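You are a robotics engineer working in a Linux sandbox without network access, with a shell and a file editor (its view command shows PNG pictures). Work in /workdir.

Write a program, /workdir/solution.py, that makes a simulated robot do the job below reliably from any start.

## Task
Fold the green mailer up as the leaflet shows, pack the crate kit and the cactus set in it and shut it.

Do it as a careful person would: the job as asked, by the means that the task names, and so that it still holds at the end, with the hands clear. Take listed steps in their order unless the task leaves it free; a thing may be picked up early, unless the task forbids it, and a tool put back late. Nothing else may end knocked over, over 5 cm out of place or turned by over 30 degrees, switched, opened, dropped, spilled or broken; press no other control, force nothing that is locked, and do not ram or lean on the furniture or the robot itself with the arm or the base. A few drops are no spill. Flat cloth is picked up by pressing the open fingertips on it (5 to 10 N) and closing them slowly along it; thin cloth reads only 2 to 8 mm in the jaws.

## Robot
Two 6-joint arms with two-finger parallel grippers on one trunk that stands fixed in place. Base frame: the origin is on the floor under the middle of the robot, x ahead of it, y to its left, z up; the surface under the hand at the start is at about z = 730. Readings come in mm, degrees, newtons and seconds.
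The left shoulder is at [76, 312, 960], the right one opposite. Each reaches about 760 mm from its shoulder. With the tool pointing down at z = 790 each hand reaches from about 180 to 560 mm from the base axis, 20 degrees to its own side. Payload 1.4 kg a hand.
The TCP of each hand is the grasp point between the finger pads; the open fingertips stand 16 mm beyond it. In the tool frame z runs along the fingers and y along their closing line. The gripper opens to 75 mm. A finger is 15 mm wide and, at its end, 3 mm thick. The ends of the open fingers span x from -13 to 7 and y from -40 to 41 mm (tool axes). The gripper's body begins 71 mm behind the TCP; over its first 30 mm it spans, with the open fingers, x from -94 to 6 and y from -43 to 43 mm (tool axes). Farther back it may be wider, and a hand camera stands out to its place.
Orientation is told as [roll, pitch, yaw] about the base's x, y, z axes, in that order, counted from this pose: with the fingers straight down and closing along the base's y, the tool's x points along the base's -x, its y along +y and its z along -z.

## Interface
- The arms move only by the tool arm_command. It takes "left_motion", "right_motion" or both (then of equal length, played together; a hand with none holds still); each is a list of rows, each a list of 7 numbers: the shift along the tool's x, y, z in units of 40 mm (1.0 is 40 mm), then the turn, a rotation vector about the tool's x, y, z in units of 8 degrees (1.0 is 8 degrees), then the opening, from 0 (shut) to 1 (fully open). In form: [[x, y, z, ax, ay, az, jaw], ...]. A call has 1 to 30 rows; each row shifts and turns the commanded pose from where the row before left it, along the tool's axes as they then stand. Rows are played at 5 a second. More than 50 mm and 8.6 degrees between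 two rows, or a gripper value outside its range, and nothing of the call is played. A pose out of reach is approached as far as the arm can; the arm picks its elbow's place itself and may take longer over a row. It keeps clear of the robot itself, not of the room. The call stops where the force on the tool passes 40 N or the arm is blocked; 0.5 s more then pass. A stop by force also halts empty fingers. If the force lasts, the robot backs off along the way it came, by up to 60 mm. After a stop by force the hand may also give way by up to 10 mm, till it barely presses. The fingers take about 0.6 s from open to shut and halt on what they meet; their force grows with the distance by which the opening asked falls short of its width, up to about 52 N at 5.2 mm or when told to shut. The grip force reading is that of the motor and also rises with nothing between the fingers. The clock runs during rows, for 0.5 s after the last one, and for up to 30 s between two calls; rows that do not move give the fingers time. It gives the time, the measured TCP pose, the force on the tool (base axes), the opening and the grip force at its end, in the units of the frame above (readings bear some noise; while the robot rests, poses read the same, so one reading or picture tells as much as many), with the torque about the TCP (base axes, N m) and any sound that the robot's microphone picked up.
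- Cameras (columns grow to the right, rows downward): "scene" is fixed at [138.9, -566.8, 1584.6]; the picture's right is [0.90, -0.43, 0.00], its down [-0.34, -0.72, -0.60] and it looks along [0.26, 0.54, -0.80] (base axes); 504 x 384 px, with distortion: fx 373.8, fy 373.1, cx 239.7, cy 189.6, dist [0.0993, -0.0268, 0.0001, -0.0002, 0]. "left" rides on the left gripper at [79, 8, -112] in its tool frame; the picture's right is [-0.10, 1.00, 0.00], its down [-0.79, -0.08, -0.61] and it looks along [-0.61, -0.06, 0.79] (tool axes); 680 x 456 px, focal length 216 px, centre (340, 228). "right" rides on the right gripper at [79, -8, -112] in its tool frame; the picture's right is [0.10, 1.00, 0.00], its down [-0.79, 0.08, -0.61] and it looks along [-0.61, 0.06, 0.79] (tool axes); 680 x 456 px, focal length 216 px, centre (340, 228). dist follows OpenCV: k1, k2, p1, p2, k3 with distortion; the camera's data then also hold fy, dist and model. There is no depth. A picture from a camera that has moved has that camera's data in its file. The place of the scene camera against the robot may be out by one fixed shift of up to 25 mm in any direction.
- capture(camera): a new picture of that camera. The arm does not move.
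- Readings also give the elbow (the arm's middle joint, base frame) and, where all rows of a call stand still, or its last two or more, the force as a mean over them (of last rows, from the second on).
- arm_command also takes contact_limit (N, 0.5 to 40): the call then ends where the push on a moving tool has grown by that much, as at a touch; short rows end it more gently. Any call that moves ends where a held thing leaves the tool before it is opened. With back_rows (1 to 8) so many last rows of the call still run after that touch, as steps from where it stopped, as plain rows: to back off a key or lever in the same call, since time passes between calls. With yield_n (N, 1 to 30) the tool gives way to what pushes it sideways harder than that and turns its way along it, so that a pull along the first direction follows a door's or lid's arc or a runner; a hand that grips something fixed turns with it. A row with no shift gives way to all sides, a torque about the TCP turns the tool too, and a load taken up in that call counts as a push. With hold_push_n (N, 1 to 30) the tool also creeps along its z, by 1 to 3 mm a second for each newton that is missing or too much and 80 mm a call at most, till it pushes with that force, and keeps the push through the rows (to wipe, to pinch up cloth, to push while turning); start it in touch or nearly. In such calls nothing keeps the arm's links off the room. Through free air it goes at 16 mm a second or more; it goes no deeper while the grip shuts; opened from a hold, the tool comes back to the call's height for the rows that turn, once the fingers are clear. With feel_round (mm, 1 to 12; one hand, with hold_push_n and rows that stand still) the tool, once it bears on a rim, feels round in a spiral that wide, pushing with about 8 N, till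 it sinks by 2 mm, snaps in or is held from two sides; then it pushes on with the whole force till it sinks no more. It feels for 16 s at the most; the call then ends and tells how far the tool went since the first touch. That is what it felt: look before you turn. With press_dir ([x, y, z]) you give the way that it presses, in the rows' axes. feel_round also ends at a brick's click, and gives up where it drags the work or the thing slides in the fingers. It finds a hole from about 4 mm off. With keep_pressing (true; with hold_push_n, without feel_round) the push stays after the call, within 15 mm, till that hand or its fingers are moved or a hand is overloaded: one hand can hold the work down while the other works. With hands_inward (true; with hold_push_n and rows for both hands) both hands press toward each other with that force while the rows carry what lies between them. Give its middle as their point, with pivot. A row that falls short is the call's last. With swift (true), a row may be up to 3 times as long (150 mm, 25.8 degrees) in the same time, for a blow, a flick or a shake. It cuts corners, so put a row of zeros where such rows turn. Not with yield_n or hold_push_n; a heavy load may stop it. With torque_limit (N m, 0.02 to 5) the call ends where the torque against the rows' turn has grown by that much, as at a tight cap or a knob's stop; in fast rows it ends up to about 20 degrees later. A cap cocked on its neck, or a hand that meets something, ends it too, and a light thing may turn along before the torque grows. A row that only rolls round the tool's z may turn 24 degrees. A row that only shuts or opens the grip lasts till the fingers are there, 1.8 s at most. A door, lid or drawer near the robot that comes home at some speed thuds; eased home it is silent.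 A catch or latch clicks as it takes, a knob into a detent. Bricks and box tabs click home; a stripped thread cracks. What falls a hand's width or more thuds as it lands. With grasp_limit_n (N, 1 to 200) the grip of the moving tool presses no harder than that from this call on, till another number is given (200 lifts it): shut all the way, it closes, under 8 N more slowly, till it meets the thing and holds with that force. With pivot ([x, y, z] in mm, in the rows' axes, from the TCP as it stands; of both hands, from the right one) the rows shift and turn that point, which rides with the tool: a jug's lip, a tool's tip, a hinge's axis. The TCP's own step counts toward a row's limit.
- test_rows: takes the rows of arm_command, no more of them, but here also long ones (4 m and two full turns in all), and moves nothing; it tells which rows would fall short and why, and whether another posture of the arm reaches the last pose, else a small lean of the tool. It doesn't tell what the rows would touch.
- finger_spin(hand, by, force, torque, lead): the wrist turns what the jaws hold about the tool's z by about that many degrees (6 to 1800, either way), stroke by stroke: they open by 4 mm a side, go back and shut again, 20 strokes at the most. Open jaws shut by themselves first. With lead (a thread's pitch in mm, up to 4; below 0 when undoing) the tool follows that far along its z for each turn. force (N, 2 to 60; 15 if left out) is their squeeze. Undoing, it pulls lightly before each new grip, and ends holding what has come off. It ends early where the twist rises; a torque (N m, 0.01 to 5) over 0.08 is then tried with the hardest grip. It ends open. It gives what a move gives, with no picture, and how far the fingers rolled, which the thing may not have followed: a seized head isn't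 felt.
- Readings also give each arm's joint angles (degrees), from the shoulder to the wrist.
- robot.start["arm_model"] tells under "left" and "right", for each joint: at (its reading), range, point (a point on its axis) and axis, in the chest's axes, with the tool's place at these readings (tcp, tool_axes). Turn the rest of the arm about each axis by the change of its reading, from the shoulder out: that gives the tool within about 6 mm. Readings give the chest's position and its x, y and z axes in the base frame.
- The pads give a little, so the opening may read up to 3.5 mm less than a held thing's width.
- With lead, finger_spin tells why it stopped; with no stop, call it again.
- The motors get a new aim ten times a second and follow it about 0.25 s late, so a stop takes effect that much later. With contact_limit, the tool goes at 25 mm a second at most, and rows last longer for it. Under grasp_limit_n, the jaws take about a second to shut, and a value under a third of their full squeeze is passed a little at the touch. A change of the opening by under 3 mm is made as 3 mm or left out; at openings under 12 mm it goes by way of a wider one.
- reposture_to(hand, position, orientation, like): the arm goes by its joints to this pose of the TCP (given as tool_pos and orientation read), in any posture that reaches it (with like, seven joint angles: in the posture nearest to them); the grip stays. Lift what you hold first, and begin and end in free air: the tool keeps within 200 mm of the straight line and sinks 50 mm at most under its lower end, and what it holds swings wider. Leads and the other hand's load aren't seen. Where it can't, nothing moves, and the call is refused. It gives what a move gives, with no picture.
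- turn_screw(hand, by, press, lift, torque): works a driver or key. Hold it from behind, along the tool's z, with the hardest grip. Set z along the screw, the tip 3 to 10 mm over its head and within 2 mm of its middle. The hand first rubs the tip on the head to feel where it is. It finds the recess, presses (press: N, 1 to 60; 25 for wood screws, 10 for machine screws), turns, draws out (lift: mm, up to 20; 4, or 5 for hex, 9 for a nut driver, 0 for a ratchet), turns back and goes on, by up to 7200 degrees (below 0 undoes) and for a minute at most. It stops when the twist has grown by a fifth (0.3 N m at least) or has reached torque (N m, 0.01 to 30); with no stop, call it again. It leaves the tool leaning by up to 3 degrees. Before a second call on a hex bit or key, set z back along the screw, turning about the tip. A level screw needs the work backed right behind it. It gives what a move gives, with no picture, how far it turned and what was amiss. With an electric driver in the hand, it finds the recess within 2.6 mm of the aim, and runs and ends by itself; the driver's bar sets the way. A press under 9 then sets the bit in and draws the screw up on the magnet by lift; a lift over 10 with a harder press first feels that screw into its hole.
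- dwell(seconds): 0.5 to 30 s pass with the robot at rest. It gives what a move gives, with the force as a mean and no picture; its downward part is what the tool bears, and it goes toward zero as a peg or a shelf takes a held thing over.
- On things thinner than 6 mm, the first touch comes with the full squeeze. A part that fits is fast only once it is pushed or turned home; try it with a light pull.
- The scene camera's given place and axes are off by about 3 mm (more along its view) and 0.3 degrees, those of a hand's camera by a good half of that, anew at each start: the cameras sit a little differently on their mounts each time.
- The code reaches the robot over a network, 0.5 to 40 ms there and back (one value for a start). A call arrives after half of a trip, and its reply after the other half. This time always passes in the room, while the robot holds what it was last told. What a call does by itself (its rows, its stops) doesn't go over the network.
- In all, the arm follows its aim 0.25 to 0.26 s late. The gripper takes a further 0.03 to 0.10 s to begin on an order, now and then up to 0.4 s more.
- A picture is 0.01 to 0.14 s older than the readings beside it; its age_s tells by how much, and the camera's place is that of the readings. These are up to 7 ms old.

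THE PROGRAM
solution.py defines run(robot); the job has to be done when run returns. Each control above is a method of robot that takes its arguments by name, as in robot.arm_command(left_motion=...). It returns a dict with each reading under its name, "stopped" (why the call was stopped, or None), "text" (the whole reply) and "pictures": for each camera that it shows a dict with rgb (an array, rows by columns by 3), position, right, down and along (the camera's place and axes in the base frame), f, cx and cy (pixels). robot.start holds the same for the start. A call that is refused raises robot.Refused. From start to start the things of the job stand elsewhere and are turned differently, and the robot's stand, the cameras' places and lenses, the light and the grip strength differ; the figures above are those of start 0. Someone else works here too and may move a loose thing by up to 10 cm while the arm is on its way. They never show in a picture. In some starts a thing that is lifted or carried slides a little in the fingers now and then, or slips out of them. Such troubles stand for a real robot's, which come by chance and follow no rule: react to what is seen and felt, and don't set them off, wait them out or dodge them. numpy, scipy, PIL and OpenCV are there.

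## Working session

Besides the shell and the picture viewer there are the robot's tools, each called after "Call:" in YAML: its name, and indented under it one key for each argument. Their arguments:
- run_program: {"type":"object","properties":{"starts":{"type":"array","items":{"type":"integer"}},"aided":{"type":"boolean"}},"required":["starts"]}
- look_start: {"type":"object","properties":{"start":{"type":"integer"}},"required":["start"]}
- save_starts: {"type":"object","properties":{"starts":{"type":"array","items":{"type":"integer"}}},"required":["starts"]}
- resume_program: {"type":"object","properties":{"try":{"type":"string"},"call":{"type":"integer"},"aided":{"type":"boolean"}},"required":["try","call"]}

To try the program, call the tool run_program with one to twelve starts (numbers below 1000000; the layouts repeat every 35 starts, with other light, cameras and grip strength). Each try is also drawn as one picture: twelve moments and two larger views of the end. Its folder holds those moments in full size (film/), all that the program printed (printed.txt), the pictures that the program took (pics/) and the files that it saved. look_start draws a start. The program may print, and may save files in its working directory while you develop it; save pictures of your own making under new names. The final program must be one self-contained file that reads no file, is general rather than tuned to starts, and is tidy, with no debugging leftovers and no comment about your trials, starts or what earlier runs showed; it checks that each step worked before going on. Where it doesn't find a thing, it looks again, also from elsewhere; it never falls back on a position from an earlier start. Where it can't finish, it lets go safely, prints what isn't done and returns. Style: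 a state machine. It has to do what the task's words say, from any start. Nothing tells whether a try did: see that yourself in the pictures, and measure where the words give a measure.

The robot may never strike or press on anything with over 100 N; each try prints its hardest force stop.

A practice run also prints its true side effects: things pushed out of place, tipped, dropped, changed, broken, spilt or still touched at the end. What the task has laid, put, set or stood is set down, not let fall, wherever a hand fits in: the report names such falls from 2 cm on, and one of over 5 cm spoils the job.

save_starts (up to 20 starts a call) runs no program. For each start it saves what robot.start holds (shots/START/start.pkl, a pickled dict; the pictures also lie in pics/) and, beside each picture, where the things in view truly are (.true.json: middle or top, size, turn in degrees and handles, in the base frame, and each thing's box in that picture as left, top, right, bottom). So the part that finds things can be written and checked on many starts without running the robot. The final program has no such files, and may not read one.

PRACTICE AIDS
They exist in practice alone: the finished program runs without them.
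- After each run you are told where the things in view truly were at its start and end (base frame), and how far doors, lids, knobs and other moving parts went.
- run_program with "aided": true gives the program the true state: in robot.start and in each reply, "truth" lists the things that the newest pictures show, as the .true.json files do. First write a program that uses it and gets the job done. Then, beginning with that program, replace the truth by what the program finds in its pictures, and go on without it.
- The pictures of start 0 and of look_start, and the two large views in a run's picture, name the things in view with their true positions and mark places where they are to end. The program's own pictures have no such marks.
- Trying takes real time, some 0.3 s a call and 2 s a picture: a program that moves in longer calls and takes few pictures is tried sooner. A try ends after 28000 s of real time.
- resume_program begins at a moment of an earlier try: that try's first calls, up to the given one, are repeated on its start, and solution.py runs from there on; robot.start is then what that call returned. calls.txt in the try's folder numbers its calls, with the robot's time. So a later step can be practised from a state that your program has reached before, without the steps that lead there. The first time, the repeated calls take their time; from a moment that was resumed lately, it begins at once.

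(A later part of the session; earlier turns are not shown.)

```bash
cd /workdir && cat src/g_3.py src/g_4.py src/g_7.py src/dev.py
```

```text
    def let_go(self, hand):
        hand.go(hand.to(gap=40, push=NO_PUSH, rows=3), hand.back(55))
        hand.park(100)

    def lid_grip(self, hand, wall, lift=0.0, tip=0.0, **how):
        """A waypoint for fingers on both faces of the standing lid, with the back wall at this angle."""
        spot = hand.on("lid", 25, LID_V + 84, -CARD / 2, {"back": wall})[0]
        return hand.to(spot + lift * EZ, turn(EX, wall + tip + self.box.angle["lid"] - 90) @ lean(0, 42, 90), **how)

    def hold_lid(self, hand, wall=86):
        """Takes the standing lid from above and stands the back wall nearly upright on the table."""
        R = turn(EX, 6) @ lean(0, 42, 90)
        spot = hand.on("lid", 25, LID_V + 84, -CARD / 2)[0] + 8 * EY
        hand.go(*hand.travel(spot - 85 * R[:, 2], R, OPEN, 200), hand.to(spot, speed=15), free=True)
        hand.go(self.lid_grip(hand, wall, speed=8), hand.to(gap=0, rows=6), hand.to(push=(0, 0, -4), rows=3), grasp_limit_n=200)
        self.box.angle["back"] = wall
        rep("lid", hand)
        self.check_grip(hand, "lid")

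    def leave_lid(self, hand):
        R = turn(EX, 6) @ lean(0, 42, 90)
        hand.go(hand.to(push=NO_PUSH, rows=2), hand.to(gap=OPEN, rows=3), hand.to(hand.where() - 85 * R[:, 2] + 8 * EY, R, speed=15))
        hand.park()

    def fold_ear(self, side, end):
        actor, holder = self.pair(side)
        name = "%s %s ear" % (side, end)
        if end == "back":
            self.hold_lid(holder)
        else:
            self.take_wall(holder, 38)
            holder.go(holder.to(push=(0, 0, -6), rows=2))
        self.hover(actor, {"back": (65, 95)})
        self.push_ear(actor, name)
        actor.park()
        (self.leave_lid if end == "back" else self.let_go)(holder)

    def push_ear(self, hand, name):
        """Pushes an ear round its crease with the shut fingers, and holds it until the crease has set."""
        back = "back" in name
        top = 157 if back else 144

        def contact(angle, load=0.0, shift=(0, 0, 0), **how):
            spot, inward = hand.on(name, EAR_U + 34, 60 if back else -67, 5, {name: angle})
            R = turn(EZ, np.interp(angle, (0, 90, 150), (10, -25, -46))) @ lean(0, 52) if back else lean(0, 44, 90)
            spot[2] = 16 if back else 19
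            return hand.to(spot + shift, R, 0, load * inward, **how)

        first = self.box.angle[name] - 25
        away = vec(55, 5, 30) if back else vec(20, -5, 55)
        hand.go(*hand.rise(70), contact(first, shift=away, speed=20), contact(first, speed=12))
        for t in (*np.arange(first + 35, top - 10, 25), top):
            if hand.follow([contact(t, 1.5, speed=8)], 6, 2) > 12:
                break
        else:
            self.rig.wait(12)
        rep("%.0f" % t, hand)
        self.box.angle[name] = 0.6 * t
        hand.ease()
        hand.go(*[contact(a, speed=10) for a in np.linspace(t - 25, min(t - 30, 70), 3)],
                contact(min(t - 30, 70), shift=(40, 0, 35), speed=15))

    def hover(self, hand, ranges):
        """Looks at the mailer from over the hand's own side of it."""
        hand.go(*hand.travel(vec(175, -10, 90), lean(10, 28), 0, 90), free=True)
        return self.observe([hand.side], ranges, 10)

    def roll_side(self, side):
        """Lifts the side panel, rolls it over the ears and pinches it till its tab is in the slot."""
        actor, holder = self.pair(side)
        outer, top, inner = (side + part for part in (" outer", " top", " inner"))

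        def under(angle, reach=108, shift=(0, 0, 0), **how):
            spot = actor.on(outer, HALF_U + reach, -3, 5, {outer: angle})[0]
            return actor.to(spot + shift, lean(28, np.interp(angle, (30, 90), (50, 40))), 0, **how)

        def over(angle, **how):
            roll = np.interp(angle, (0, 60, 90, 120, 150), (40, 27, 25, 19, 10))
            spot, inward = actor.on(inner, INNER_U + 42, -3, np.interp(angle, (60, 130), (4, 0)),
                                    {outer: 90, top: min(angle, 90), inner: max(0, angle - 90)})
            gap = max(0.0, (np.interp(angle, (0, 45, 90, 130), (80, 94, 93, 87)) - spot[0]) / cos(roll))
            return actor.to(spot, lean(28, roll), gap, inward * np.interp(angle, (90, 140), (1.5, 0)), finger=-1, **how)

        first = dict(self.box.angle)
        self.hold_lid(holder, 85)
        self.hover(actor, {"back": (60, 95)})
        if first[outer] < 22:
            actor.go(under(0, 150, (0, 0, 50), speed=20), free=True)
            self.set_down = holder, [self.lid_grip(holder, 85, speed=8)]
            holder.go(self.lid_grip(holder, 86, 54, 3, push=NO_PUSH, speed=8))
            self.rig.settle(holder.side, within=2)
            actor.go(under(0, 145, (0, 0, 20), speed=12), under(0, 108, (0, 0, 18), speed=10), under(0, 108, (0, 0, 46), speed=8))
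            self.rig.move(**{side: [under(30, rows=8)], holder.side: [self.lid_grip(holder, 82, 8, rows=8)]})
            self.rig.settle(holder.side, within=2)
            self.set_down = None
        holder.go(self.lid_grip(holder, 84 if self.locked else 77, push=(0, 0, -4), rows=4))
        if first[top] + first[inner] < 45:
            if first[outer] >= 22:
                actor.go(under(first[outer] - 12, 150, speed=15), under(first[outer] - 12, speed=10))
            actor.go(*[under(t, speed=12) for t in (45, 60, 75, 88) if t > min(first[outer], 80)])
            self.box.angle.update({outer: 80, top: first[top] + 7, inner: first[inner] + 7, "back": 80})
            angles = (15, 40, 65, 90, 110, 130, 146)
        else:
            actor.go(*[actor.to(vec(u, -3, w), lean(28, 45), OPEN, finger=1, speed=12) for u, w in ((165, 40), (135, 26), (92, 40))])
            self.box.angle.update({outer: 80, "back": 80})
            angles = (90, 110, 130, 146)
        rep("up", actor, holder)
        self.observe([side], {outer: (0, 95), "back": (65, 95)}, 6)
        if self.box.angle[outer] < 60:
            raise Trouble("the %s wall did not rise" % side)
        holder.go(self.lid_grip(holder, 87, push=(0, -1.5, -4), speed=4))
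        actor.go(*[over(t, speed=8) for t in angles])
        self.box.angle.update({outer: 60, top: 45, inner: 40})
        rep("over", actor, finger=-1)
        self.leave_lid(holder)
        if not self.lock_tab(actor):
            raise Trouble("the %s tab is not in its slot" % side)
        self.box.angle.update({name: 89.5 for name in (outer, side + " front ear", side + " back ear", "front", "back")})
        self.box.angle.update({top: 84, inner: 96})
        self.locked.add(side)
        actor.park()

    def lock_tab(self, hand):
        """Pinches the doubled wall, its tab riding over the base, then rocks the hand to drive the tab down."""
        def pinch(w, roll, gap, **how):
            return hand.to(vec(75, -3, w), lean(28, roll), gap, finger=-1, shut=True, **how)

        heard = len(self.rig.sounds)
        for attempt in range(3):
            hand.go(hand.to(vec(53, -3, 18), lean(28, -7 - 3 * attempt), 37, NO_PUSH, finger=-1, speed=4))
            hand.go(pinch(20, -7 - 3 * attempt, 15, rows=8), pinch(20, 0, 10, rows=4), grasp_limit_n=25)
            rep("shut", hand, finger=-1)
            if hand.arm.gap < 13:
                hand.go(hand.to(push=(0, 0, -14 - 3 * attempt), rows=3), pinch(18, -16 - 3 * attempt, 20, rows=8), pinch(18, 0, 10, rows=6))
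                rep("rocked", hand, finger=-1)
            clicked = any("click" in sound for sound in self.rig.sounds[heard:])
            if clicked:
                break
        hand.go(hand.to(push=NO_PUSH, rows=2), hand.to(gap=30, rows=3), hand.to(vec(80, -25, 75), lean(28, 15), 36, speed=12),
                grasp_limit_n=200)
        return clicked

    def recentre(self):
        """Takes the standing mailer by its front wall and puts it back where it is worked on, if it has strayed."""
        off = self.box.place - HOME
        if abs(off[0] - 2) < 17 and abs(off[1]) < 18 and abs(wrap(off[2])) < 7:
            return
        hand = self.left if off[1] > 0 else self.right
        self.hover(hand, {"front": (65, 95)})
        self.take_wall(hand, 15)
        self.box.place = vec(*HOME)
        hand.go(self.wall_grip(hand, 15, 0, (0, 0, 1), speed=6), free=True)
        self.rig.settle(hand.side, within=1.5)
        self.let_go(hand)
        self.survey({})

    def survey(self, ranges):
        """With the hands away: finds the mailer and the creases named in `ranges`, from elsewhere if need be."""
        if self.observe(["left", "right", "scene"], ranges) < LIKELY:
            self.look_around()
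            if self.observe(["left", "right", "scene"], ranges) < LIKELY:
                raise Trouble("the mailer is not in sight")

    def stand_clear(self):
        """Sets down and lets go of whatever is held, and takes both hands away."""
        def attempt(move):
            try:
                move()
            except self.mishaps:
                pass

        for hand in (self.left, self.right):
            hand.arm.sync()
        if self.set_down:
            attempt(lambda: self.set_down[0].go(*self.set_down[1]))
            self.set_down = None
        busy = [hand for hand in (self.left, self.right) if not hand.parked()]
        for hand in busy:
            attempt(lambda: hand.go(Way(jaw=min(1.0, (hand.arm.gap + 32) / OPEN), rows=5), grasp_limit_n=200))
        for hand in busy:
            for _ in range(3):
                attempt(lambda: hand.go(hand.back(28)))
            attempt(lambda: hand.go(*hand.rise(130)))
            attempt(lambda: hand.park(0))

    def states(self):
        def folded(name, least):
            return lambda: self.box.angle[name] > least

        walls, lid = {"back": (60, 95), "front": (60, 95)}, {"lid": (-15, 25)}
        states = [State("find the blank", self.find), State("clear the way", self.clear_way),
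                  State("slide the blank into place", lambda: self.bring(self.flat_place), {}),
                  State("fold the front wall", self.fold_front, {"front": (0, 105)}, folded("front", 72), 7),
                  State("fold the back wall", self.fold_back, {"back": (-5, 105), "front": (50, 95), "lid": (-10, 30)}, folded("back", 70))]
        for side, end in (("right", "back"), ("left", "back"), ("left", "front"), ("right", "front")):
            name = "%s %s ear" % (side, end)
            states.append(State("fold the " + name, partial(self.fold_ear, side, end), {**walls, name: (-10, 115)}, folded(name, 76)))
        for side in ("right", "left"):
            ranges = {side + " outer": (0, 95), side + " top": (0, 95), side + " inner": (0, 100)}
            states.append(State("roll the %s side" % side, partial(self.roll_side, side), ranges, lambda side=side: side in self.locked))
        for pack in self.packs:
            states.append(State("pack the " + pack.name, partial(self.stow, pack), {}, lambda pack=pack: pack in self.packed, 5))
        states.append(State("fold the tuck", self.fold_tuck, {"tuck": (-15, 125), **lid}, folded("tuck", 30)))
        for side in ("right", "left"):
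            name = side + " wing"
            states.append(State("fold the " + name, partial(self.fold_wing, side), {name: (-15, 120), **lid}, folded(name, 84)))
        return states + [State("shut the lid", self.shut_lid, {"lid": (0, 94), "tuck": (20, 125)}, folded("lid", 82))]

    def pass_through(self, state):
        """Acts, looks, and acts again until the state's work is seen to be done; gives what went wrong, or None."""
        trouble, lost = None, False
        for attempt in range(state.tries):
            try:
                if lost:
                    self.survey(state.ranges)
                    if state.worked and state.worked():
                        return None
                if self.box.angle["back"] > 70:
                    self.recentre()
                state.action()
                if state.worked is None:
                    return None
                self.survey({k: span for k, span in state.ranges.items() if k.split()[0] not in self.locked or "wing" in k})
                if state.worked():
                    return None
                trouble, lost = "the card does not stay folded", False
            except self.mishaps as mishap:
                trouble, lost = str(mishap), state.ranges is not None
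                mishap_note(mishap)
                self.stand_clear()
            save("r%d" % self.rig.robot.n, self, "RETRY " + trouble)
        return trouble

    def work(self, first=0, last=99):
        states = self.states()
        for number, state in list(enumerate(states))[first:last]:
            save("s%d" % number, self, state.name)
            trouble = self.pass_through(state)
            if trouble:
                print("Not done: %s (%s)." % ("; ".join(s.name for s in states[number:]), trouble))
                log("GAVE UP")
                return
        save("end", self, "END")
        print("The mailer is packed and shut.")


# ======================= dev helpers
import pickle, time, os, json
np.set_printoptions(precision=1,suppress=True,linewidth=200)
LOGF=None;DRY=False;JOB=None
def log(*a):
    global LOGF
    if DRY: return
    if LOGF is None: LOGF=open('log.txt','a')
    print(*[f'{x:.2f}' if isinstance(x,float) else x for x in a],file=LOGF,flush=True)
SHORT={'front wall':('F','front'),'back wall':('B','back'),'lid':('lid','lid'),'tuck flap':('tuck','tuck')}
for s_,c_ in(('left','L'),('right','R')):
    SHORT.update({s_+' '+a:(c_+b,s_+' '+c) for a,b,c in(('front ear','fe','front ear'),('back ear','be','back ear'),('outer wall','o','outer'),('wall top','t','top'),('inner wall','i','inner'),('lid wing','w','wing'))})
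class Spy:
    def __init__(s,robot,n=0):
        s.robot=robot;s.n=n;s.start=robot.start;s.Refused=robot.Refused;s.truth={};s.told={};s.last='';s.fresh={};s.t=0;s.take(robot.start)
    def take(s,r):
        s.t=r.get('t',s.t)
        if r.get('truth'):
            s.fresh={t['name']:t for t in r['truth']};s.truth.update(s.fresh)
    def __getattr__(s,k):
        f=getattr(s.robot,k)
        def g(**kw):
            old=s.fresh;r=f(**kw);s.n+=1;s.take(r)
            if k=='capture' and s.last=='capture': s.fresh={**old,**s.fresh}
            s.last=k
            if k=='arm_command':
                ex=[l[:150] for l in r['text'].split('\n') if not l.startswith(('left_','right_','chest','t:')) and 'joints allow' not in l]
                if ex: log('   #',s.n,ex)
            return r
        return g
    def now(s): return {v[1]:s.truth['green mailer '+k]['now'] for k,v in SHORT.items() if 'green mailer '+k in s.truth}
    def angles(s):
        o=' '.join(f"{v[0]}={s.fresh['green mailer '+k]['now']:.0f}" for k,v in SHORT.items() if 'green mailer '+k in s.fresh and abs(s.fresh['green mailer '+k]['now']-s.told.get(k,0))>1.5)
        s.told.update({k:s.fresh['green mailer '+k]['now'] for k,v in SHORT.items() if v[0]+'=' in o})
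        m=s.fresh.get('green mailer')
        return o+(f" |{m['centre'][0]:.0f},{m['centre'][1]:.0f},{m['yaw']:.0f}"+(f" tilt {m['tilt']}" if m['tilt'] else '') if m else '')
def reg():
    import sys,types
    m=types.ModuleType('sol');m.__dict__.update(globals());sys.modules['sol']=m
    for v in list(globals().values()):
        if isinstance(v,type) and v.__module__==__name__: v.__module__='sol'
def save(name,job,tag=''):
    if DRY: return
    reg();r=job.rig.robot;job.rig.robot=None;m=job.mishaps;job.mishaps=None
    pickle.dump((job,r.n),open(f'ck_{name}.pkl','wb'));job.rig.robot=r;job.mishaps=m
    log('CK',name,tag,'call',r.n,'t',int(r.t),time.strftime('%H:%M'),'cpu',int(time.process_time()))
def load(path,robot):
    global JOB
    reg();JOB,n=pickle.load(open('/workdir/runs/'+path,'rb'))
    JOB.rig.robot=Spy(robot,n);JOB.mishaps=(Trouble,robot.Refused);return JOB
def new(robot):
    global JOB
    JOB=Job(Spy(robot));return JOB
def note(*a,views=None,job=None,quiet=False,ranges=()):
    if DRY: return
    spy=JOB.rig.robot;t=spy.now()
    if views:
        b=JOB.box;reg()
        pickle.dump(([{k:x for k,x in v.__dict__.items() if k not in('green','mix','arm','shade')} for v in views],b.place,b.angle,t),open(f'ob_{spy.n:03d}.pkl','wb'))
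    if quiet: return
    if job:
        b=job.box;fr=[v for k,v in SHORT.items() if 'green mailer '+k in spy.fresh]
        log(spy.n,*a,b.place,' '.join(f'{v[0]}~{b.angle[v[1]]:.0f}' for v in SHORT.values() if v[1] in ranges or v in fr and abs(b.angle[v[1]]-t[v[1]])>4),'::',spy.angles())
    else: log(spy.n,*a)
def rep(tag,*hs,finger=0):
    if DRY: return
    f=lambda x:'('+','.join(f'{v:.0f}' for v in x)+')'
    log(JOB.rig.robot.n,tag,*[f"{h.side[0]}:{f(h.where(finger))} e{f(h.flip*(h.box.R.T@(h.arm.pose()[0]-h.arm.aim()[0])))} F{f(h.flip*(h.box.R.T@h.arm.force))} g{h.arm.gap:.0f}" for h in hs],'::',JOB.rig.robot.angles())
def mishap_note(e):
    import traceback
    if DRY: raise e
    log('MISHAP',str(e)[:150],[x.name for x in traceback.extract_tb(e.__traceback__)[1:] if x.name not in('go','move','send','plan')][-3:])
def cheat(job):
    if not DRY: job.box.angle.update(job.rig.robot.now())
def guard(f):
    def run(robot):
        try: f(robot)
        except Exception as e:
            if DRY: raise
            import traceback;log('EXC',repr(e)[:200],[f'{x.name}:{x.line[:50]}' for x in traceback.extract_tb(e.__traceback__)[1:] if x.name not in('go','move','send')][-3:])
    return run
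def drift(job,tag=''):
    rig=job.rig;Q={s:[] for s in HANDS};A=rig.arm
    for sg in (1,-1):
        rig.send({s:[A[s].row_to(A[s].q_aim+sg*d) for d in (1.2,2.5,2.5,1.2,0,0)] for s in HANDS})
        for s in HANDS: Q[s].append(A[s].q.copy());A[s].way[:]=-sg
    f=lambda x:' '.join(f'{v:.2f}' for v in x)
    log('drift',tag,*[f"{s[0]}: {f(np.mean(Q[s],0)-A[s].q_aim)} half {f((Q[s][0]-Q[s][1])/2)}" for s in HANDS])
```

```bash
cd /workdir && cat src/g_5.py src/g_6.py; cat tmp/feas.py; cat t.sh l.sh d.sh b.sh; nproc
```

```text
    def spot(self, pack, hand, centre, span, level=TABLE_Z):
        """Tells whether the hand's camera shows the pack near a place."""
        view = self.rig.look(hand.side)
        found = pack.find(view, centre, span, level)
        note("pack", pack.name[:4], np.round(pack.scores[:2], 2).tolist(), pack.place, self.rig.robot.truth.get(pack.name, {}).get("centre"), self.rig.robot.truth.get(pack.name, {}).get("yaw"), views=[view], job=None)
        return found

    def seek(self, pack):
        """Searches the table from both sides for a pack; gives the hand on its side, or None."""
        for x, pitch in ((450, -18), (330, -5)):
            for hand in self.pair(pack.side):
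                s = hand.arm.sign
                hand.go(*hand.rise(120), Way(vec(x, 230 * s, 900), from_rpy(0, pitch, 0), jaw=1, joints=True), free=True)
                found = self.spot(pack, hand, (x + 80, 170 * s), 240)
                pack.side = hand.side if not found else "left" if pack.place[1] > self.box.place[1] else "right"
                if not found or pack.side != hand.side:
                    hand.park()
                if found:
                    return self.pair(pack.side)[0]
        return None

    def grip_for(self, pack, hand, spot=None):
        """The tool axes with which the hand best takes the pack by two sides, or holds it over a spot; or None."""
        tool = hand.flip[:, None] * lean(0, PACK_ROLL, 90) * vec(1, hand.flip[0], 1)
        if spot is not None:
            return turn(EZ, -90 + 30 * hand.arm.sign) @ tool
        tools = [turn(EZ, pack.place[2] + yaw) @ tool for yaw in range(0, 360, 180 if pack.half[0] > 30 else 90)]
        margins = [min(hand.arm.reach(pack.at(z=z), R) for z in (5, 90)) for R in tools]
        return tools[np.argmax(margins)] if max(margins) > 10 else None

    def pull_near(self, pack, hand):
        """Drags a pack toward the hand's shoulder, under the fingertips."""
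        first = pack.at(z=TALL)
        way = vec(400, 240 * hand.arm.sign, first[2]) - first
        last = first + way * min(1.0, 130 / np.linalg.norm(way))
        R, press = hand.arm.reaching(first + 45 * EZ, -10), 6.0
        if R is None:
            raise Trouble("the %s lies out of reach" % pack.name)
        up = heel(R) * EZ
        hand.go(*hand.rise(70), Way(first + 45 * EZ, R, jaw=0.4, joints=True), Way(first + up, speed=8), Way(push=(0, 0, -press), rows=3),
                Way(last + up, push=(*unit(way)[:2] * 0.35 * press, -press), speed=10), Way(rows=2))
        rep("pulled", hand)
        here = np.r_[hand.arm.pose()[0][:2], (last + up)[2]]
        hand.go(Way(here, push=NO_PUSH, rows=3), Way(here + 80 * EZ, jaw=1, speed=15), free=True)
        pack.place[:2] = here[:2]
        return self.spot(pack, hand, here, 90)

    def take(self, pack):
        """Picks a pack up from the table; gives the hand that holds it."""
        hand, seen = None, False
        for _ in range(8):
            hand = hand if seen else self.seek(pack)
            if hand is None:
                raise Trouble("the %s is not in sight" % pack.name)
            R, expected = self.grip_for(pack, hand), pack.at()
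            if R is None:
                seen = self.pull_near(pack, hand)
                continue
            hand.go(*hand.rise(90), Way(pack.at(z=90), R, jaw=1, joints=True), Way(pack.at(z=50), speed=15), free=True)
            seen = self.spot(pack, hand, expected, 60)
            R = self.grip_for(pack, hand)
            if not seen or R is None or np.linalg.norm(pack.at() - expected) > 25:
                continue
            width = 2 * pack.half[int(abs(R[:, 1] @ (pack.at(1) - pack.at())) < 0.7)]
            hand.go(Way(pack.at(z=28), R, speed=8), free=True)
            self.rig.settle(hand.side, within=1.5)
            hand.go(Way(pack.at(z=7), R, speed=6), Way(jaw=0, rows=7), grasp_limit_n=25)
            rep("gripped", hand)
            if abs(hand.arm.gap - width) < 5:
                self.set_down = hand, [Way(pack.at(z=90), R, joints=True), Way(pack.at(z=7), speed=8)]
                hand.go(Way(pack.at(z=90), speed=10), free=True, carrying=True)
                return hand
            hand.go(Way(jaw=1, rows=3), *hand.rise(90))
            seen = False
        raise Trouble("the %s cannot be picked up" % pack.name)

    def clear_way(self):
        """Sets packs that lie where the mailer will be worked on farther back."""
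        for pack in self.packs:
            hand = self.seek(pack)
            if hand is None:
                raise Trouble("the %s is not in sight" % pack.name)
            x, y, _ = pack.place
            spots = [vec(ahead, np.sign(y) * aside, TABLE_Z) for ahead in (525, 545) for aside in np.linspace(max(abs(y), 180), 175, 4)]
            spots = [p for p in spots if not self.box.covers(p, 58)]
            if x < 500 and abs(y) < 290 and spots:
                hand = self.take(pack)
                R = self.grip_for(pack, hand, spots[0])
                hand.go(Way(spots[0] + 60 * EZ, R, speed=15), free=True, carrying=True)
                self.rig.settle(hand.side, within=1.5)
                hand.go(Way(spots[0] + 6 * EZ, speed=6), Way(rows=2), Way(jaw=1, rows=4), Way(spots[0] + 70 * EZ, speed=12), grasp_limit_n=200)
                self.set_down = None
            hand.park()

    def stow(self, pack):
        """Sets a pack down in the middle of the box."""
        hand, level = self.take(pack), CARD + TALL * len(self.packed)
        R, width = lean(11, PACK_ROLL, 90), hand.arm.gap
        hand.go(hand.to(vec(250, -20, 95), R, joints=True), hand.to(vec(120, -100, 100), speed=20), free=True, carrying=True)
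        if self.observe([hand.side], {"lid": (-15, 25)}) < LIKELY:
            raise Trouble("the mailer is not in sight")
        if abs(hand.arm.gap - width) > 5:
            raise Trouble("the %s slipped from the fingers" % pack.name)
        self.set_down = None
        hand.go(hand.to(vec(0, -5, 85), speed=15), free=True, carrying=True)
        self.rig.settle(hand.side, within=1.5)
        rep("over", hand)
        hand.go(hand.to(vec(0, 0, level + 30), speed=8), hand.to(vec(0, 1, level + 15), speed=5), hand.to(rows=2))
        rep("down", hand)
        hand.go(hand.to(gap=width + 6, rows=4), hand.to(vec(12, -2, 70), speed=10), hand.to(vec(30, -12, 100), gap=OPEN, speed=12),
                grasp_limit_n=200, free=True)
        found = self.spot(pack, hand, self.box.at(0, 0, 0), 45, TABLE_Z + level)
        hand.park()
        if not found and self.seek(pack):
            raise Trouble("the %s is not in the mailer" % pack.name)
        self.packed.append(pack)

    def clamp(self, hand, name, spot, R, thick, press):
        """Comes in along the fingers, shuts them on the card and presses the mailer on the table."""
        hand.go(*hand.travel(spot - 65 * R[:, 2], R, 40, 90), free=True)
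        self.rig.settle(hand.side, within=2)
        hand.go(hand.to(spot, speed=10), hand.to(gap=0, rows=6), hand.to(push=(0, 0, -press), rows=3), grasp_limit_n=200)
        rep("clamp", hand)
        self.check_grip(hand, name, *thick)

    def fold_on_lid(self, actor, name, u, v, R, away, top, backing, give):
        """Folds a flap of the standing lid: the front finger pushes it round, as hard as it takes, until the other
        finger is behind the lid; then the two pinch it till the crease has set. The hand that holds the mailer
        pushes back with the share `backing` of the force."""
        holder, panel = self.pair(actor.side)[1], PANELS[name]
        behind = actor.on("lid", 0, LID_V + 50)[0][1]

        def contact(angle, load=0.0, pull=0.0, shift=(0, 0, 0), **how):
            spot, inward = actor.on(name, u, v, np.interp(angle, (0, 90, 130), (6, 3, 1)), {name: angle})
            outward = actor.on(name, u, v, 0, {name: angle - 90})[1]
            spot = spot - EY * give * np.interp(angle, (10, 35, 65, 105), (0, 1, 0.8, 0.1)) * (load > 0.9)
            gap = max(0.0, behind + np.interp(angle, (40, 100, 135), (0, 7, 0)) - spot[1])
            return actor.to(spot + shift, R, gap, load * inward + pull * outward, finger=-1, **how), spot, inward, outward

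        def play(way):
            back = Way(push=vec(*(-backing * way.push[:2]), holder.arm.push[2]), rows=2)
            self.rig.move(**{actor.side: [way], holder.side: [back]})

        first = min(self.box.angle[name], 85)
        actor.go(*actor.rise(90), contact(first - 22, shift=away, joints=True)[0], contact(first - 22, speed=15)[0], free=True)
        self.rig.settle(actor.side, within=2)
        load, pull = 1.5, 0.0
        for angle in np.linspace(first + 8, min(top, 112), max(2, int((120 - first) / 14))):
            for _ in range(6):
                way, spot, inward, outward = contact(angle, load, pull, speed=6)
                play(way)
                lag = spot - actor.where(-1)
                load = np.clip(load + np.clip(0.25 * lag @ inward, -2, 2), 1, 14)
                pull = np.clip(pull + 0.2 * lag @ outward, -0.5 * load, 0.5 * load)
                if lag @ inward < 4:
                    break
            self.box.angle[name] = angle
            rep("%.0f %.1fN %.1f" % (angle, load, pull), actor, holder, finger=-1)
            if lag @ inward > 10:
                break
        else:
            if top > 112:
                for angle, share in ((128, 0.7), (143, 0.35), (top, 0.2)):
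                    play(contact(angle, share * load, 2.0, speed=4)[0])
                    rep("%.0f" % angle, actor, holder, finger=-1)
                self.rig.wait(15)
        self.box.angle[name] = 0.6 * angle
        for share, left in ((0.85, 0.2), (0.72, 0.2), (0.58, 0.05), (0.42, 0)):
            play(contact(share * angle, left * load, speed=6)[0])
        actor.go(contact(0.42 * angle, shift=away, speed=15)[0])

    def fold_tuck(self):
        actor, holder, box = self.right, self.left, self.box
        self.hover(holder, {"lid": (-15, 25), "tuck": (-15, 110)})
        self.clamp(holder, "lid", holder.on("lid", 56, LID_V + 34, -CARD / 2)[0],
                   turn(EX, box.angle["back"] + box.angle["lid"] - 90) @ lean(0, 66, 90), (0.8, 6), 5)
        self.fold_on_lid(actor, "tuck", -8, TUCK_V + 38, lean(6, 35, 90), vec(120, 0, 30), 100, 0.8, 0)
        actor.park(150)
        holder.go(holder.to(gap=30, push=NO_PUSH, rows=4), holder.back(65))
        holder.park()

    def fold_wing(self, side):
        actor, holder = self.pair(side)
        name = side + " wing"
        self.hover(holder, {"lid": (-15, 25)})
        self.clamp(holder, "side wall", vec(79.5, -20, 47), lean(38), (5, 14), 7)
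        self.hover(actor, {name: (-15, 120)})
        actor.go(actor.to(vec(190, 20, 110), lean(0, 66, 90), joints=True))
        self.fold_on_lid(actor, name, WING_U + 31, LID_V + 40, lean(0, 68, 90), vec(70, 0, 15), 156, 0.3, 12)
        actor.park()
        holder.go(holder.to(gap=36, push=NO_PUSH, rows=4), holder.back(65))
        holder.park()

    def shut_lid(self):
        """Bears on the tuck till the lid leans, bends the tuck between two fingers, puts it in behind the front wall
        and presses the lid home."""
        hand = self.right

        def straddle(lid, tuck, shift=(0, 0, 0), **how):
            angles = {"lid": lid, "tuck": tuck}
            front = hand.on("tuck", 0, TUCK_V + 38, np.interp(lid + tuck, (110, 160), (3, 0.5)), angles)[0]
            back, inward = hand.on("lid", 0, TUCK_V - 36, np.interp(tuck, (95, 120), (7, 0)), angles)
            span = back - front
            pitch = max(np.degrees(np.arctan2(span[2], span[1])), np.interp(lid, (0, 25), (6, 2)))
            gap = span @ inward / (vec(0, cos(pitch), sin(pitch)) @ inward)
            return hand.to(front + shift, turn(EX, pitch) @ lean(0, 32, 90), min(OPEN, gap), finger=-1, **how)

        def pressing(lid, gap, press, **how):
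            spot = hand.on("lid", 0, TUCK_V - 34, 2, {"lid": lid})[0]
            return hand.to(spot, turn(EX, 12) @ lean(0, 32, 90), gap, (0, 0, -press), 1, **how)

        self.hover(hand, {"tuck": (30, 125), "lid": (-15, 60)})
        first, tuck = self.box.angle["lid"], self.box.angle["tuck"]
        hand.go(*hand.rise(150), straddle(first, tuck, (110, 0, 25), joints=True), straddle(first, tuck, (0, 0, 14), speed=15), free=True)
        self.rig.settle(hand.side, within=2)
        hand.go(straddle(first + 2, tuck + 4, speed=5), *[straddle(max(lid, first + 5), t, push=(0, 0, -press), speed=5)
                                                          for lid, t, press in ((10, 82, 2.5), (15, 100, 3.5), (19, 113, 3.5), (26, 120, 4))])
        rep("bent", hand, finger=-1)
        for lid in (36, 46, 55, 64):
            hand.follow([straddle(max(lid, first + 5), 121, push=(0, -0.5, np.interp(lid, (36, 55), (-4, -2.5))), speed=6)], 5, 2)
            rep("%.0f" % lid, hand, finger=-1)
        hand.go(pressing(68, 46, 4, speed=8), pressing(70, 66, 4, rows=2))
        rep("opened", hand, finger=1)
        hand.follow([pressing(lid, 66, 4, speed=4) for lid in (80, 92)], 4, 2)
        rep("home", hand, finger=1)
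        self.rig.wait(25)
        self.box.angle.update({"lid": 90, "tuck": 90, "left wing": 90, "right wing": 90})
        hand.go(hand.to(gap=OPEN, push=NO_PUSH, rows=2), *hand.rise(170), hand.to(vec(150, -10, 170)))
        hand.park()
exec(open('/workdir/tmp/lib.py').read())
import traceback,multiprocessing as mp
DRY=True;Rig.wait=Rig.look=lambda s,n:None;Rig.settle=lambda s,*a,**k:None;Job.observe=lambda *a,**k:1.0;Job.check_grip=lambda *a:None;Job.bring=lambda *a:None
def mv(self,left=(),right=(),free=False,**o):
    plans={s:self.plan(self.arm[s],w) for s,w in zip(HANDS,(left,right)) if w};cl=(np.zeros((1,3)),['x'])
    n=max(len(p) for p in plans.values())
    for k in range(n):
        for s,p in plans.items():
            if k<len(p): a=self.arm[s];a.row(*p[k]);a.q=a.q_aim;a.gap=max(9,a.jaw*75 or JOB.__dict__[s].gap)
        if k%2==0 or k==n-1: W[:]=np.minimum(W,clear(self,cl)[0][:5])
    self.sounds.append('click')
Rig.move=mv
def one(p):
    global JOB,W
    JOB=j=job(0,(*p,-90));globals().update(HOME=(*p,-90));b=j.box;out=[];j.flat_place=vec(*p,-90)
    def stow(side):
        h=j.pair(side)[0];j.take=lambda p:h;j.spot=lambda *a:True;j.stow(None)
    steps=[('front',j.fold_front),('raise',j.raise_back),('set',j.set_back)]+[(s[0]+e[0]+'ear',lambda s=s,e=e:j.fold_ear(s,e)) for s,e in(('right','back'),('left','back'),('left','front'),('right','front'))]
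    steps+=[(s[0]+'side',lambda s=s:j.roll_side(s)) for s in('right','left')]+[(s[0]+'stow',lambda s=s:stow(s)) for s in HANDS]+[('tuck',j.fold_tuck)]+[(s[0]+'wing',lambda s=s:j.fold_wing(s)) for s in HANDS]+[('shut',j.shut_lid)]
    for name,f in steps:
        W=np.full(5,99.)
        for h in(j.left,j.right):
            a=h.arm;a.q=a.q_aim=a.solve(vec(270,a.sign*380,900),DOWN);a.cmd=a.fk(a.q)
        try: f()
        except Trouble as e: out.append(f'{name}:X{str(e)[4]}'+str(np.round(b.local(vec(*map(float,str(e).split('[')[1][:-1].split())))).astype(int).tolist()).replace(' ',''));continue
        bad=[f'{k}{x:.0f}' for k,x,l in zip(('arms','hands','table','joint','plank'),W,(15,5,3,3,8)) if x<l]
        if bad: out.append(name+':'+','.join(bad))
    return f'{p} '+' '.join(out)
with mp.Pool(8) as P: print('\n'.join(P.map(one,eval(sys.argv[1]))))
#!/bin/bash
# t.sh FIRST [N]: tails of the logs from run FIRST on
cd /workdir; for d in runs/*; do n=$(basename $d | cut -d_ -f1); if [ $((10#$n)) -ge $1 ]; then echo "== $d"; grep "^CK" $d/log.txt | tail -1;  grep -v "^CK" $d/log.txt | tail -${2:-6} | cut -c1-${3:-200}; fi; done
#!/bin/bash
cd /workdir; n=$(ls runs | tail -1 | cut -d_ -f1); for d in runs/${1:-$n}_*; do echo "== $d"; cat $d/log.txt; done
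#!/bin/bash
cd /workdir; ./b.sh; python3 dry.py | python3 -c "
import sys,re
best={}
for l in sys.stdin:
    if 'tight' in l:
        a,b=l.split('] [',1)
        for k,v in re.findall(r\"'([^']*?) (-?\d+)'\",a):
            k=re.sub(r'\d+$','',k)
            if k not in best or int(v)<best[k][0]: best[k]=(int(v),b.strip()[:90])
    else: print(l.strip()[:300])
for k,v in best.items(): print(k,*v)
"
#!/bin/bash
cd /workdir/src; cat a_core.py b_view.py c_model.py c_pack.py d_cal.py e_hand.py f_job.py g_*.py dev.py ${1:-x.py} > ../solution.py 2>/dev/null; cd ..; python3 -m py_compile solution.py
2
```

```bash
cd /workdir && cat src/c_model.py src/c_pack.py
```

```text
# ---------------------------------------------------------------- the mailer
# Box axes: u along the long side, v toward the lid, w up; the origin lies under the middle of the base.
CARD = 3.0
HALF_U, HALF_V = 83.2, 48.6  # the base's creases
EAR_U, WING_U = 80.0, 72.0
TOP_U, INNER_U, END_U = 141.3, 148.1, 204.5
FRONT_V, LID_V, TUCK_V, TIP_V = 106.0, 106.7, 200.3, 252.4
SIGN = {"left": -1, "right": 1}
SURE, LIKELY = 0.68, 0.5  # shares of the outline that fit a picture
OTHER = {"left": "right", "right": "left"}


def mirrored(half, flip):
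    return half + [(u * flip[0], v * flip[1]) for u, v in half[::-1]]


def cut_pattern():
    """Each panel's parent, the way it lies from its crease, the crease's distance, and its outline."""
    tuck = [(67.5, TUCK_V), (67.5, 232.4), (64.8, 242.4), (57.5, 249.7), (47.5, TIP_V)]
    ear = [(EAR_U, 51.5), (120.5, 51.5), (124.8, 55.5), (124.8, 88), (99.5, 103), (EAR_U, 104)]
    wing = [(WING_U, 108.7), (82, 111), (92, 116.4), (100, 122.7), (109.5, 133), (121.2, 149), (121.2, 176.7),
            (WING_U, 194)]
    panels = {
        "base": (None, (0, 0), 0, mirrored([(HALF_U, -HALF_V), (HALF_U, HALF_V)], (-1, 1))),
        "front": ("base", (0, -1), HALF_V, mirrored([(EAR_U, -HALF_V), (EAR_U, -FRONT_V)], (-1, 1))),
        "back": ("base", (0, 1), HALF_V, mirrored([(EAR_U, HALF_V), (EAR_U, LID_V)], (-1, 1))),
        "lid": ("back", (0, 1), LID_V, mirrored([(WING_U, LID_V), (WING_U, TUCK_V)], (-1, 1))),
        "tuck": ("lid", (0, 1), TUCK_V, mirrored(tuck, (-1, 1))),
    }
    for side, s in SIGN.items():
        for name, parent, crease, outline in (
                ("front ear", "front", EAR_U, [(u, -v) for u, v in ear]),
                ("back ear", "back", EAR_U, ear),
                ("wing", "lid", WING_U, wing),
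                ("outer", "base", HALF_U, mirrored([(HALF_U, 49.8), (TOP_U, 49.8)], (1, -1))),
                ("top", side + " outer", TOP_U, mirrored([(TOP_U, 45.9), (INNER_U, 45.5)], (1, -1))),
                ("inner", side + " top", INNER_U, mirrored([(INNER_U, 45.5), (END_U, 42.6)], (1, -1)))):
            panels[side + " " + name] = (parent, (s, 0), crease, [(s * u, v) for u, v in outline])
    return panels


class Panel:
    """One flat piece of the blank, in the axes of the unfolded blank."""

    def __init__(self, name, parent, way, crease, outline):
        self.name, self.parent = name, parent
        self.way = vec(*way, 0)
        self.hinge, self.axis = self.way * crease + EZ * CARD / 2, np.cross(self.way, EZ)
        self.corners = np.array(outline, float)
        self.sides = np.roll(self.corners, -1, 0) - self.corners
        self.normals = np.array([unit([d[1], -d[0]]) for d in self.sides])
        self.normals *= np.sign(self.normals[0] @ (self.corners[0] - self.corners.mean(0)))
        self.offsets = (self.normals * self.corners).sum(1)

    def holds(self, uv):
        return (uv @ self.normals.T < self.offsets).all(-1)

    def rim(self, panels):
        """Points along the outline, their outward normals, and whether the card is cut there."""
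        rows = []
        for a, d, n in zip(self.corners, self.sides, self.normals):
            count = max(1, int(np.linalg.norm(d) / 4))
            rows += [[*(a + d * (k + 0.5) / count), 0, *n, 0] for k in range(count)]
        points, normals = np.array(rows)[:, :3], np.array(rows)[:, 3:]
        cut = ~np.any([p.holds((points + 0.8 * normals)[:, :2]) for p in panels], axis=0)
        plain = ~cut | (np.abs(points[:, :2]).min(1) > 12)  # all but the thumb notch and the tabs
        return points[plain], normals[plain], cut[plain]


PANELS = {name: Panel(name, *data) for name, data in cut_pattern().items()}
RIMS = {name: panel.rim(PANELS.values()) for name, panel in PANELS.items()}


def lineage(name):
    return [name] + lineage(PANELS[name].parent) if PANELS[name].parent else []


class Mailer:
    """Where the mailer lies and how far each crease is folded."""

    def __init__(self, place, angles=None):
        self.place = np.array(place, float)
        self.angle = dict(angles or {name: 0.0 for name in PANELS})

    @property
    def R(self):
        return turn(EZ, self.place[2])

    def at(self, *uvw):
        return vec(*self.place[:2], TABLE_Z) + self.R @ vec(*uvw)

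    def toward(self, *uvw):
        return self.R @ vec(*uvw)

    def local(self, point):
        return (point - self.at(0, 0, 0)) @ self.R

    def covers(self, point, margin):
        """Whether the flat blank comes within `margin` of a point."""
        ring = [self.local(point + margin * vec(cos(t), sin(t), 0))[:2] for t in range(0, 360, 20)]
        return any(panel.holds(np.array(ring)).any() for panel in PANELS.values())

    def frames(self):
        out = {"base": (self.R, self.at(0, 0, 0))}
        for name, panel in PANELS.items():
            if panel.parent:
                R, p = out[panel.parent]
                fold = turn(panel.axis, self.angle[name])
                out[name] = R @ fold, p + R @ (panel.hinge - fold @ panel.hinge)
        return out

    def depth(self, frames, origin, rays, levels):
        """How far along each ray the first panel is met."""
        nearest = np.full(len(rays), np.inf)
        for name, (R, p) in frames.items():
            o, d = (origin - p) @ R, rays @ R
            for w in levels:
                t = (w - o[2]) / (d[:, 2] + 1e-12)
                met = (t > 0) & (t < nearest) & PANELS[name].holds(o[:2] + t[:, None] * d[:, :2])
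                nearest[met] = t[met]
        return nearest

    def outline(self, view, names=PANELS):
        """The rim points that this picture shows: panel, point, pixel, normal, and whether green should end there."""
        frames, parts = self.frames(), []
        for name in names:
            (R, p), (points, normals, cut) = frames[name], RIMS[name]
            face = CARD if (view.p - p) @ R[:, 2] > CARD / 2 else 0.0
            near, far = ((points + EZ * w) @ R.T + p for w in (face, CARD - face))
            facing = np.abs((view.p - near) @ R[:, 2]) > 0.12 * np.linalg.norm(view.p - near, axis=1)
            parts.append((np.full(len(cut), list(PANELS).index(name)), near, far, normals @ R.T,
                          np.cross(normals, EZ) @ R.T, cut, facing))
        owner, near, far, out, along, cut, facing = (np.concatenate(x) for x in zip(*parts))
        uv = view.project(near)
        n = (view.project(near + along) - uv)[:, ::-1] * (1, -1)
        n /= np.linalg.norm(n, axis=1)[:, None] + 1e-9
        n *= np.sign(((view.project(near + out) - uv) * n).sum(1))[:, None]
        band = ((view.project(far) - uv) * n).sum(1)
        thick = ~cut & (band > 0)  # a fold's back is green as well
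        near[thick], uv[thick] = far[thick], view.project(far[thick])
        z = (near - view.p) @ view.R[:, 2]
        ok = facing & (z > 20) & (sample(view.free, uv) > 0.99)
        owner, near, uv, n, band, cut, z = (x[ok] for x in (owner, near, uv, n, band, cut, z))
        ok = self.depth(frames, view.p, view.rays(uv), [CARD / 2]) > z - 4
        inside, close, beyond = (np.isfinite(self.depth(frames, view.p, view.rays(uv + k * n), [0.0, CARD]))
                                 for k in (-3.5, 2.0, 4.5))
        ends = (cut & (band > 1.6)) | ~(close | beyond)
        ok &= inside & (ends | cut)
        return owner[ok], near[ok], uv[ok], n[ok], ends[ok]

    def matches(self, view, reach, names=PANELS):
        """Rim points with their panel, the pixels from there to the green's edge, and the way to it."""
        *rim, ends = self.outline(view, names)
        owner, points, uv, n = (x[ends] for x in rim)
        off, found = view.edges(uv, n, reach)
        return owner, points, np.where(found, off, np.inf), n

    def fit(self, views, loose=(), shift=10.0, names=PANELS, reaches=(12, 8, 5, 3, 2)):
        """Moves the place, the `loose` creases and, slightly, the cameras until the outline lies on the
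        pictures' edges; gives the share of the outline that fits."""
        loose, own = list(loose), 3 + len(loose)
        spread = np.r_[shift, shift, shift / 3, [12.0] * len(loose), np.tile([1.2] * 3 + [0.5] * 3, len(views))]
        first = np.r_[self.place, [self.angle[k] for k in loose], np.zeros(6 * len(views))]
        moves = np.array([[k in lineage(name) for k in loose] for name in PANELS], bool)
        x = np.r_[first[:own], np.ravel([view.nudge for view in views])]
        for reach in reaches:
            frames, rows, errors = self.frames(), [], []
            for number, view in enumerate(views):
                owner, points, off, n = self.matches(view, reach, names)
                pulls = [EX, EY, np.cross(EZ, points - self.at(0, 0, 0)) * np.radians(1)]
                for i, k in enumerate(loose):
                    (R, p), panel = frames[k], PANELS[k]
                    pulls.append(np.cross(R @ panel.axis, points - R @ panel.hinge - p)
                                 * np.radians(1) * moves[owner, i, None])
                pulls += [-EX, -EY, -EZ] + [np.cross(a, view.p - points) * np.radians(1) for a in (EX, EY, EZ)]
                uv, jac = view.project(points), np.zeros((len(n), len(x)))
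                jac[:, np.r_[:own, own + 6 * number + np.arange(6)]] = np.column_stack(
                    [((view.project(points + d) - uv) * n).sum(1) for d in pulls])
                rows.append(jac)
                errors.append(off)
            off = np.concatenate(errors)
            jac, err, step = np.vstack(rows)[np.isfinite(off)], off[np.isfinite(off)], np.zeros(len(x))
            for _ in range(6):
                weight = 0.2 / (1 + ((err - jac @ step) / max(0.7, reach / 4)) ** 2)
                normal = jac.T @ (jac * weight[:, None]) + np.diag(spread ** -2.0)
                step = np.linalg.solve(normal, jac.T @ (err * weight) + (first - x) / spread ** 2)
            x = x + step
            self.place = x[:3].copy()
            self.angle.update(zip(loose, x[3:]))
            for view, nudge in zip(views, x[own:].reshape(-1, 6)):
                view.mend(nudge)
        return (np.abs(err - jac @ step) < 1.5).sum() / max(len(off), 40)

    def support(self, view, names):
        """How many rim points of these panels lie on an edge in the picture, less those that do not."""
        _, _, uv, n, ends = self.outline(view, names)
        off, found = view.edges(uv[ends], n[ends], 4)
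        return (1.75 * found * np.exp(-off ** 2 / 8) - 0.75).sum() + (1.5 * view.contrast(uv[~ends], n[~ends]) - 0.6).sum()

    def scan(self, views, name, low, high):
        """Tries one crease's angles; keeps the best and gives how many rim points speak for it."""
        names = [k for k in PANELS if name in lineage(k)]
        angles, scores = np.arange(low, high + 0.1, 2.0 if len(names) > 2 else 3.0), []
        for angle in angles:
            self.angle[name] = angle
            scores.append(sum(self.support(view, names) for view in views))
        self.angle[name] = angles[np.argmax(scores)]
        return max(scores)

    def track(self, views, ranges, shift):
        """Finds the place and the creases that lie somewhere in their ranges; gives the share that fits."""
        steady = [k for k in PANELS if not set(lineage(k)) & set(ranges)]
        for names in (steady, PANELS):
            self.fit(views, (), shift, names)
            for name, span in ranges.items():
                self.scan(views, name, *span)
        return self.fit(views, ranges, shift, reaches=(4, 3, 2))

    def cover(self, views, places):
        """For each place: how well the mailer's shape covers green and leaves the rest free."""
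        own = Mailer((0, 0, 0), self.angle).frames()
        grid = np.mgrid[-208:209:13, -104:254:13].reshape(2, -1).T + 0.1
        body = np.vstack([np.pad(grid[PANELS[name].holds(grid)], ((0, 0), (0, 1))) @ R.T + p + R[:, 2] * CARD / 2
                          for name, (R, p) in own.items()])
        c, s = np.cos(np.radians(places[:, 2:])), np.sin(np.radians(places[:, 2:]))
        points = np.stack([places[:, :1] + c * body[:, 0] - s * body[:, 1],
                           places[:, 1:2] + s * body[:, 0] + c * body[:, 1], 0 * c + body[:, 2]], -1)
        return sum(sample(np.clip((view.green - GREEN) * 40, -1, 1) * view.free, view.project(points)).mean(1)
                   for view in views)

    def search(self, views, span, spin):
        """Looks for the mailer within `span` mm and `spin` degrees of its last place."""
        step = max(span / 12, 4.0)
        while step > 2:
            ks, turns = np.arange(-span, span + 1, step), np.arange(-spin, spin + 0.1, step / 2)
            places = self.place + np.stack(np.meshgrid(ks, ks, turns), -1).reshape(-1, 3)
            scores = np.concatenate([self.cover(views, part) for part in np.array_split(places, len(places) // 2000 + 1)])
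            self.place = places[scores.argmax()]
            span, spin, step = step * 1.5, step * 0.75, step / 2.5
        return scores.max()

    def locate(self, views, ranges, shift, enough):
        """Tracks the mailer, searching ever wider while the outline does not fit; gives the share that fits."""
        guesses = [{name: angle} for name in list(ranges)[:1] for angle in np.linspace(*ranges[name], 6)] or [{}]
        best = (-1.0, None)
        for span, guess in [(0, {})] + [(span, guess) for span in (40, 110) for guess in guesses]:
            trial = Mailer(self.place, {**self.angle, **guess})
            for view in views:
                view.mend(np.zeros(6))
            if span:
                trial.search(views, span, span / 4)
            share = trial.track(views, ranges, 10 if span else shift)
            if share > best[0] + 0.02:
                best = share, trial
            if share > enough:
                break
        if best[0] > LIKELY:
            self.place, self.angle = best[1].place, best[1].angle
        return best[0]


# ---------------------------------------------------------------- the two things to pack
TALL = 17.0
WHITE, WOOD, TAN, GREY = (205, 200, 190), (100, 72, 52), (175, 150, 95), (150, 145, 138)
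ORANGE, PINK = (160, 78, 34), (170, 52, 105)


def tones(rgb):
    """Lightness and two colour balances, which shade and exposure only shift."""
    r, g, b = np.moveaxis(np.log(np.asarray(rgb, np.float32) + 12), -1, 0)
    return np.stack([g, 1.5 * (r - g), 2.0 * (b - g)], -1)


class Pack:
    """A flat carton, known by its label: patches (half width, from, to, colour) on white."""

    def __init__(self, name, side, length, width, patches):
        self.name, self.side, self.half, self.patches = name, side, vec(length, width) / 2, patches
        self.place, self.level = None, TABLE_Z

    def at(self, x=0.0, y=0.0, z=0.0):
        return vec(*self.place[:2], self.level + z) + turn(EZ, self.place[2]) @ vec(x, y, 0)

    def label(self, xy, slant, level):
        """The tones seen at points of the top's plane along rays of this slant, and which points count."""
        top, *sides = ((np.abs(xy + k * TALL * slant) < self.half).all(-1) for k in (0, 0.3, 0.6, 0.95))
        side = np.any(sides, axis=0)
        rgb = np.where(top[..., None], WHITE, np.where(side[..., None], 0.6 * vec(*self.patches[0][3]), WOOD))
        for half, low, high, colour in self.patches:
            rgb[(np.abs(xy[..., 0]) < half) & (xy[..., 1] > low) & (xy[..., 1] < high)] = colour
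        near = (np.abs(xy) < self.half + 7).all(-1)
        return tones(rgb), near if level == TABLE_Z else near & (top | side)

    def likeness(self, view, image, place, level):
        """How well the label, laid at this place, agrees with a picture's tones."""
        xy = np.mgrid[-49:49.1:1.5, -33:33.1:1.5].reshape(2, -1).T
        middle, R = vec(*place[:2], level + TALL), turn(EZ, place[2])
        ray = (middle - view.p) @ R
        drawn, near = self.label(xy, ray[:2] / -ray[2], level)
        uv = view.project(middle + np.pad(xy[near], ((0, 0), (0, 1))) @ R.T)
        weight = sample(view.free, uv)[:, None] + 1e-6
        a, b = (x - (x * weight).sum(0) / weight.sum() for x in (drawn[near], np.stack([sample(c, uv) for c in image], -1)))
        return (a * b * weight).sum() / np.sqrt((a * a * weight).sum() * (b * b * weight).sum() + 1e-9) * min(1.0, weight.mean() / 0.6)

    def candidates(self, view, image, centre, span, level):
        """The places within `span` of the centre that look most like the label."""
        ks = np.arange(-span - 57, span + 58, 3.0)
        grid = np.stack(np.meshgrid(centre[0] + ks, centre[1] + ks, [level + TALL], indexing="ij"), -1)[:, :, 0]
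        uv = view.project(grid)
        flat = np.stack([cv2.GaussianBlur(sample(c, uv), (0, 0), 0.7) for c in image], -1)
        best, yaws = np.zeros(flat.shape[:2]), np.zeros(flat.shape[:2])
        for yaw in range(0, 360, 10):
            drawn, near = self.label(np.moveaxis(np.mgrid[-57:58:3, -57:58:3], 0, -1) @ turn(EZ, yaw)[:2, :2], np.zeros(2), level)
            near = near.astype(np.float32)
            drawn = (drawn - drawn[near > 0].mean(0)) * near[..., None]
            spread = cv2.filter2D((flat ** 2).sum(-1), -1, near) - (cv2.filter2D(flat, -1, near) ** 2).sum(-1) / near.sum()
            score = sum(cv2.filter2D(flat[..., c], -1, drawn[..., c]) for c in range(3))
            score /= np.sqrt((drawn ** 2).sum() * (np.maximum(spread, 0) + 0.03 * near.sum()))
            yaws[score > best] = yaw
            best = np.maximum(best, score)
        best *= (sample(view.free, uv) > 0.5) * np.pad(np.ones((len(ks) - 38,) * 2), 19)
        peaks = np.argwhere((best == cv2.dilate(best, np.ones((11, 11)))) & (best > 0.3))
        return [vec(*grid[i, j, :2], yaws[i, j]) for i, j in sorted(peaks, key=lambda p: -best[tuple(p)])[:4]]

    def find(self, view, centre, span, level=TABLE_Z):
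        """Looks for the label near a place; keeps and tells whether it is found."""
        image = [cv2.GaussianBlur(np.ascontiguousarray(c), (0, 0), 0.6) for c in np.moveaxis(tones(view.rgb), -1, 0)]

        def refine(first):
            return minimize(lambda place: -self.likeness(view, image, place, level), first, method="Nelder-Mead",
                            options={"initial_simplex": first + 4 * np.eye(4, 3, -1), "xatol": 0.2, "fatol": 0.002})

        fits = [refine(first) for first in self.candidates(view, image, centre, span, level)]
        # a coloured side face can pass for the label's strip, so each fit is also tried half a turn round
        fits += [refine(fit.x + turn(EZ, fit.x[2]) @ vec(0, -9, 180)) for fit in fits if -fit.fun > 0.5]
        fits.sort(key=lambda fit: fit.fun)
        self.scores = [-fit.fun for fit in fits]
        if not fits or -fits[0].fun < (0.7 if level == TABLE_Z else 0.62):
            return False
        self.place, self.level = fits[0].x, level
        return True


PACK_ROLL = 20.0


def packs():
    return (Pack("crate kit", "left", 84, 52, [(42, 15.6, 26, ORANGE), (17, -4, 14, TAN), (20, -15, -7, (180, 135, 105)), (20, -23, -17, GREY)]),
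            Pack("cactus set", "right", 56, 46, [(28, 13.8, 23, PINK), (18, -5, 9, (165, 160, 130)), (20, -14, -6, (185, 125, 145)),
                                        (19, -20, -15, GREY)]))
```

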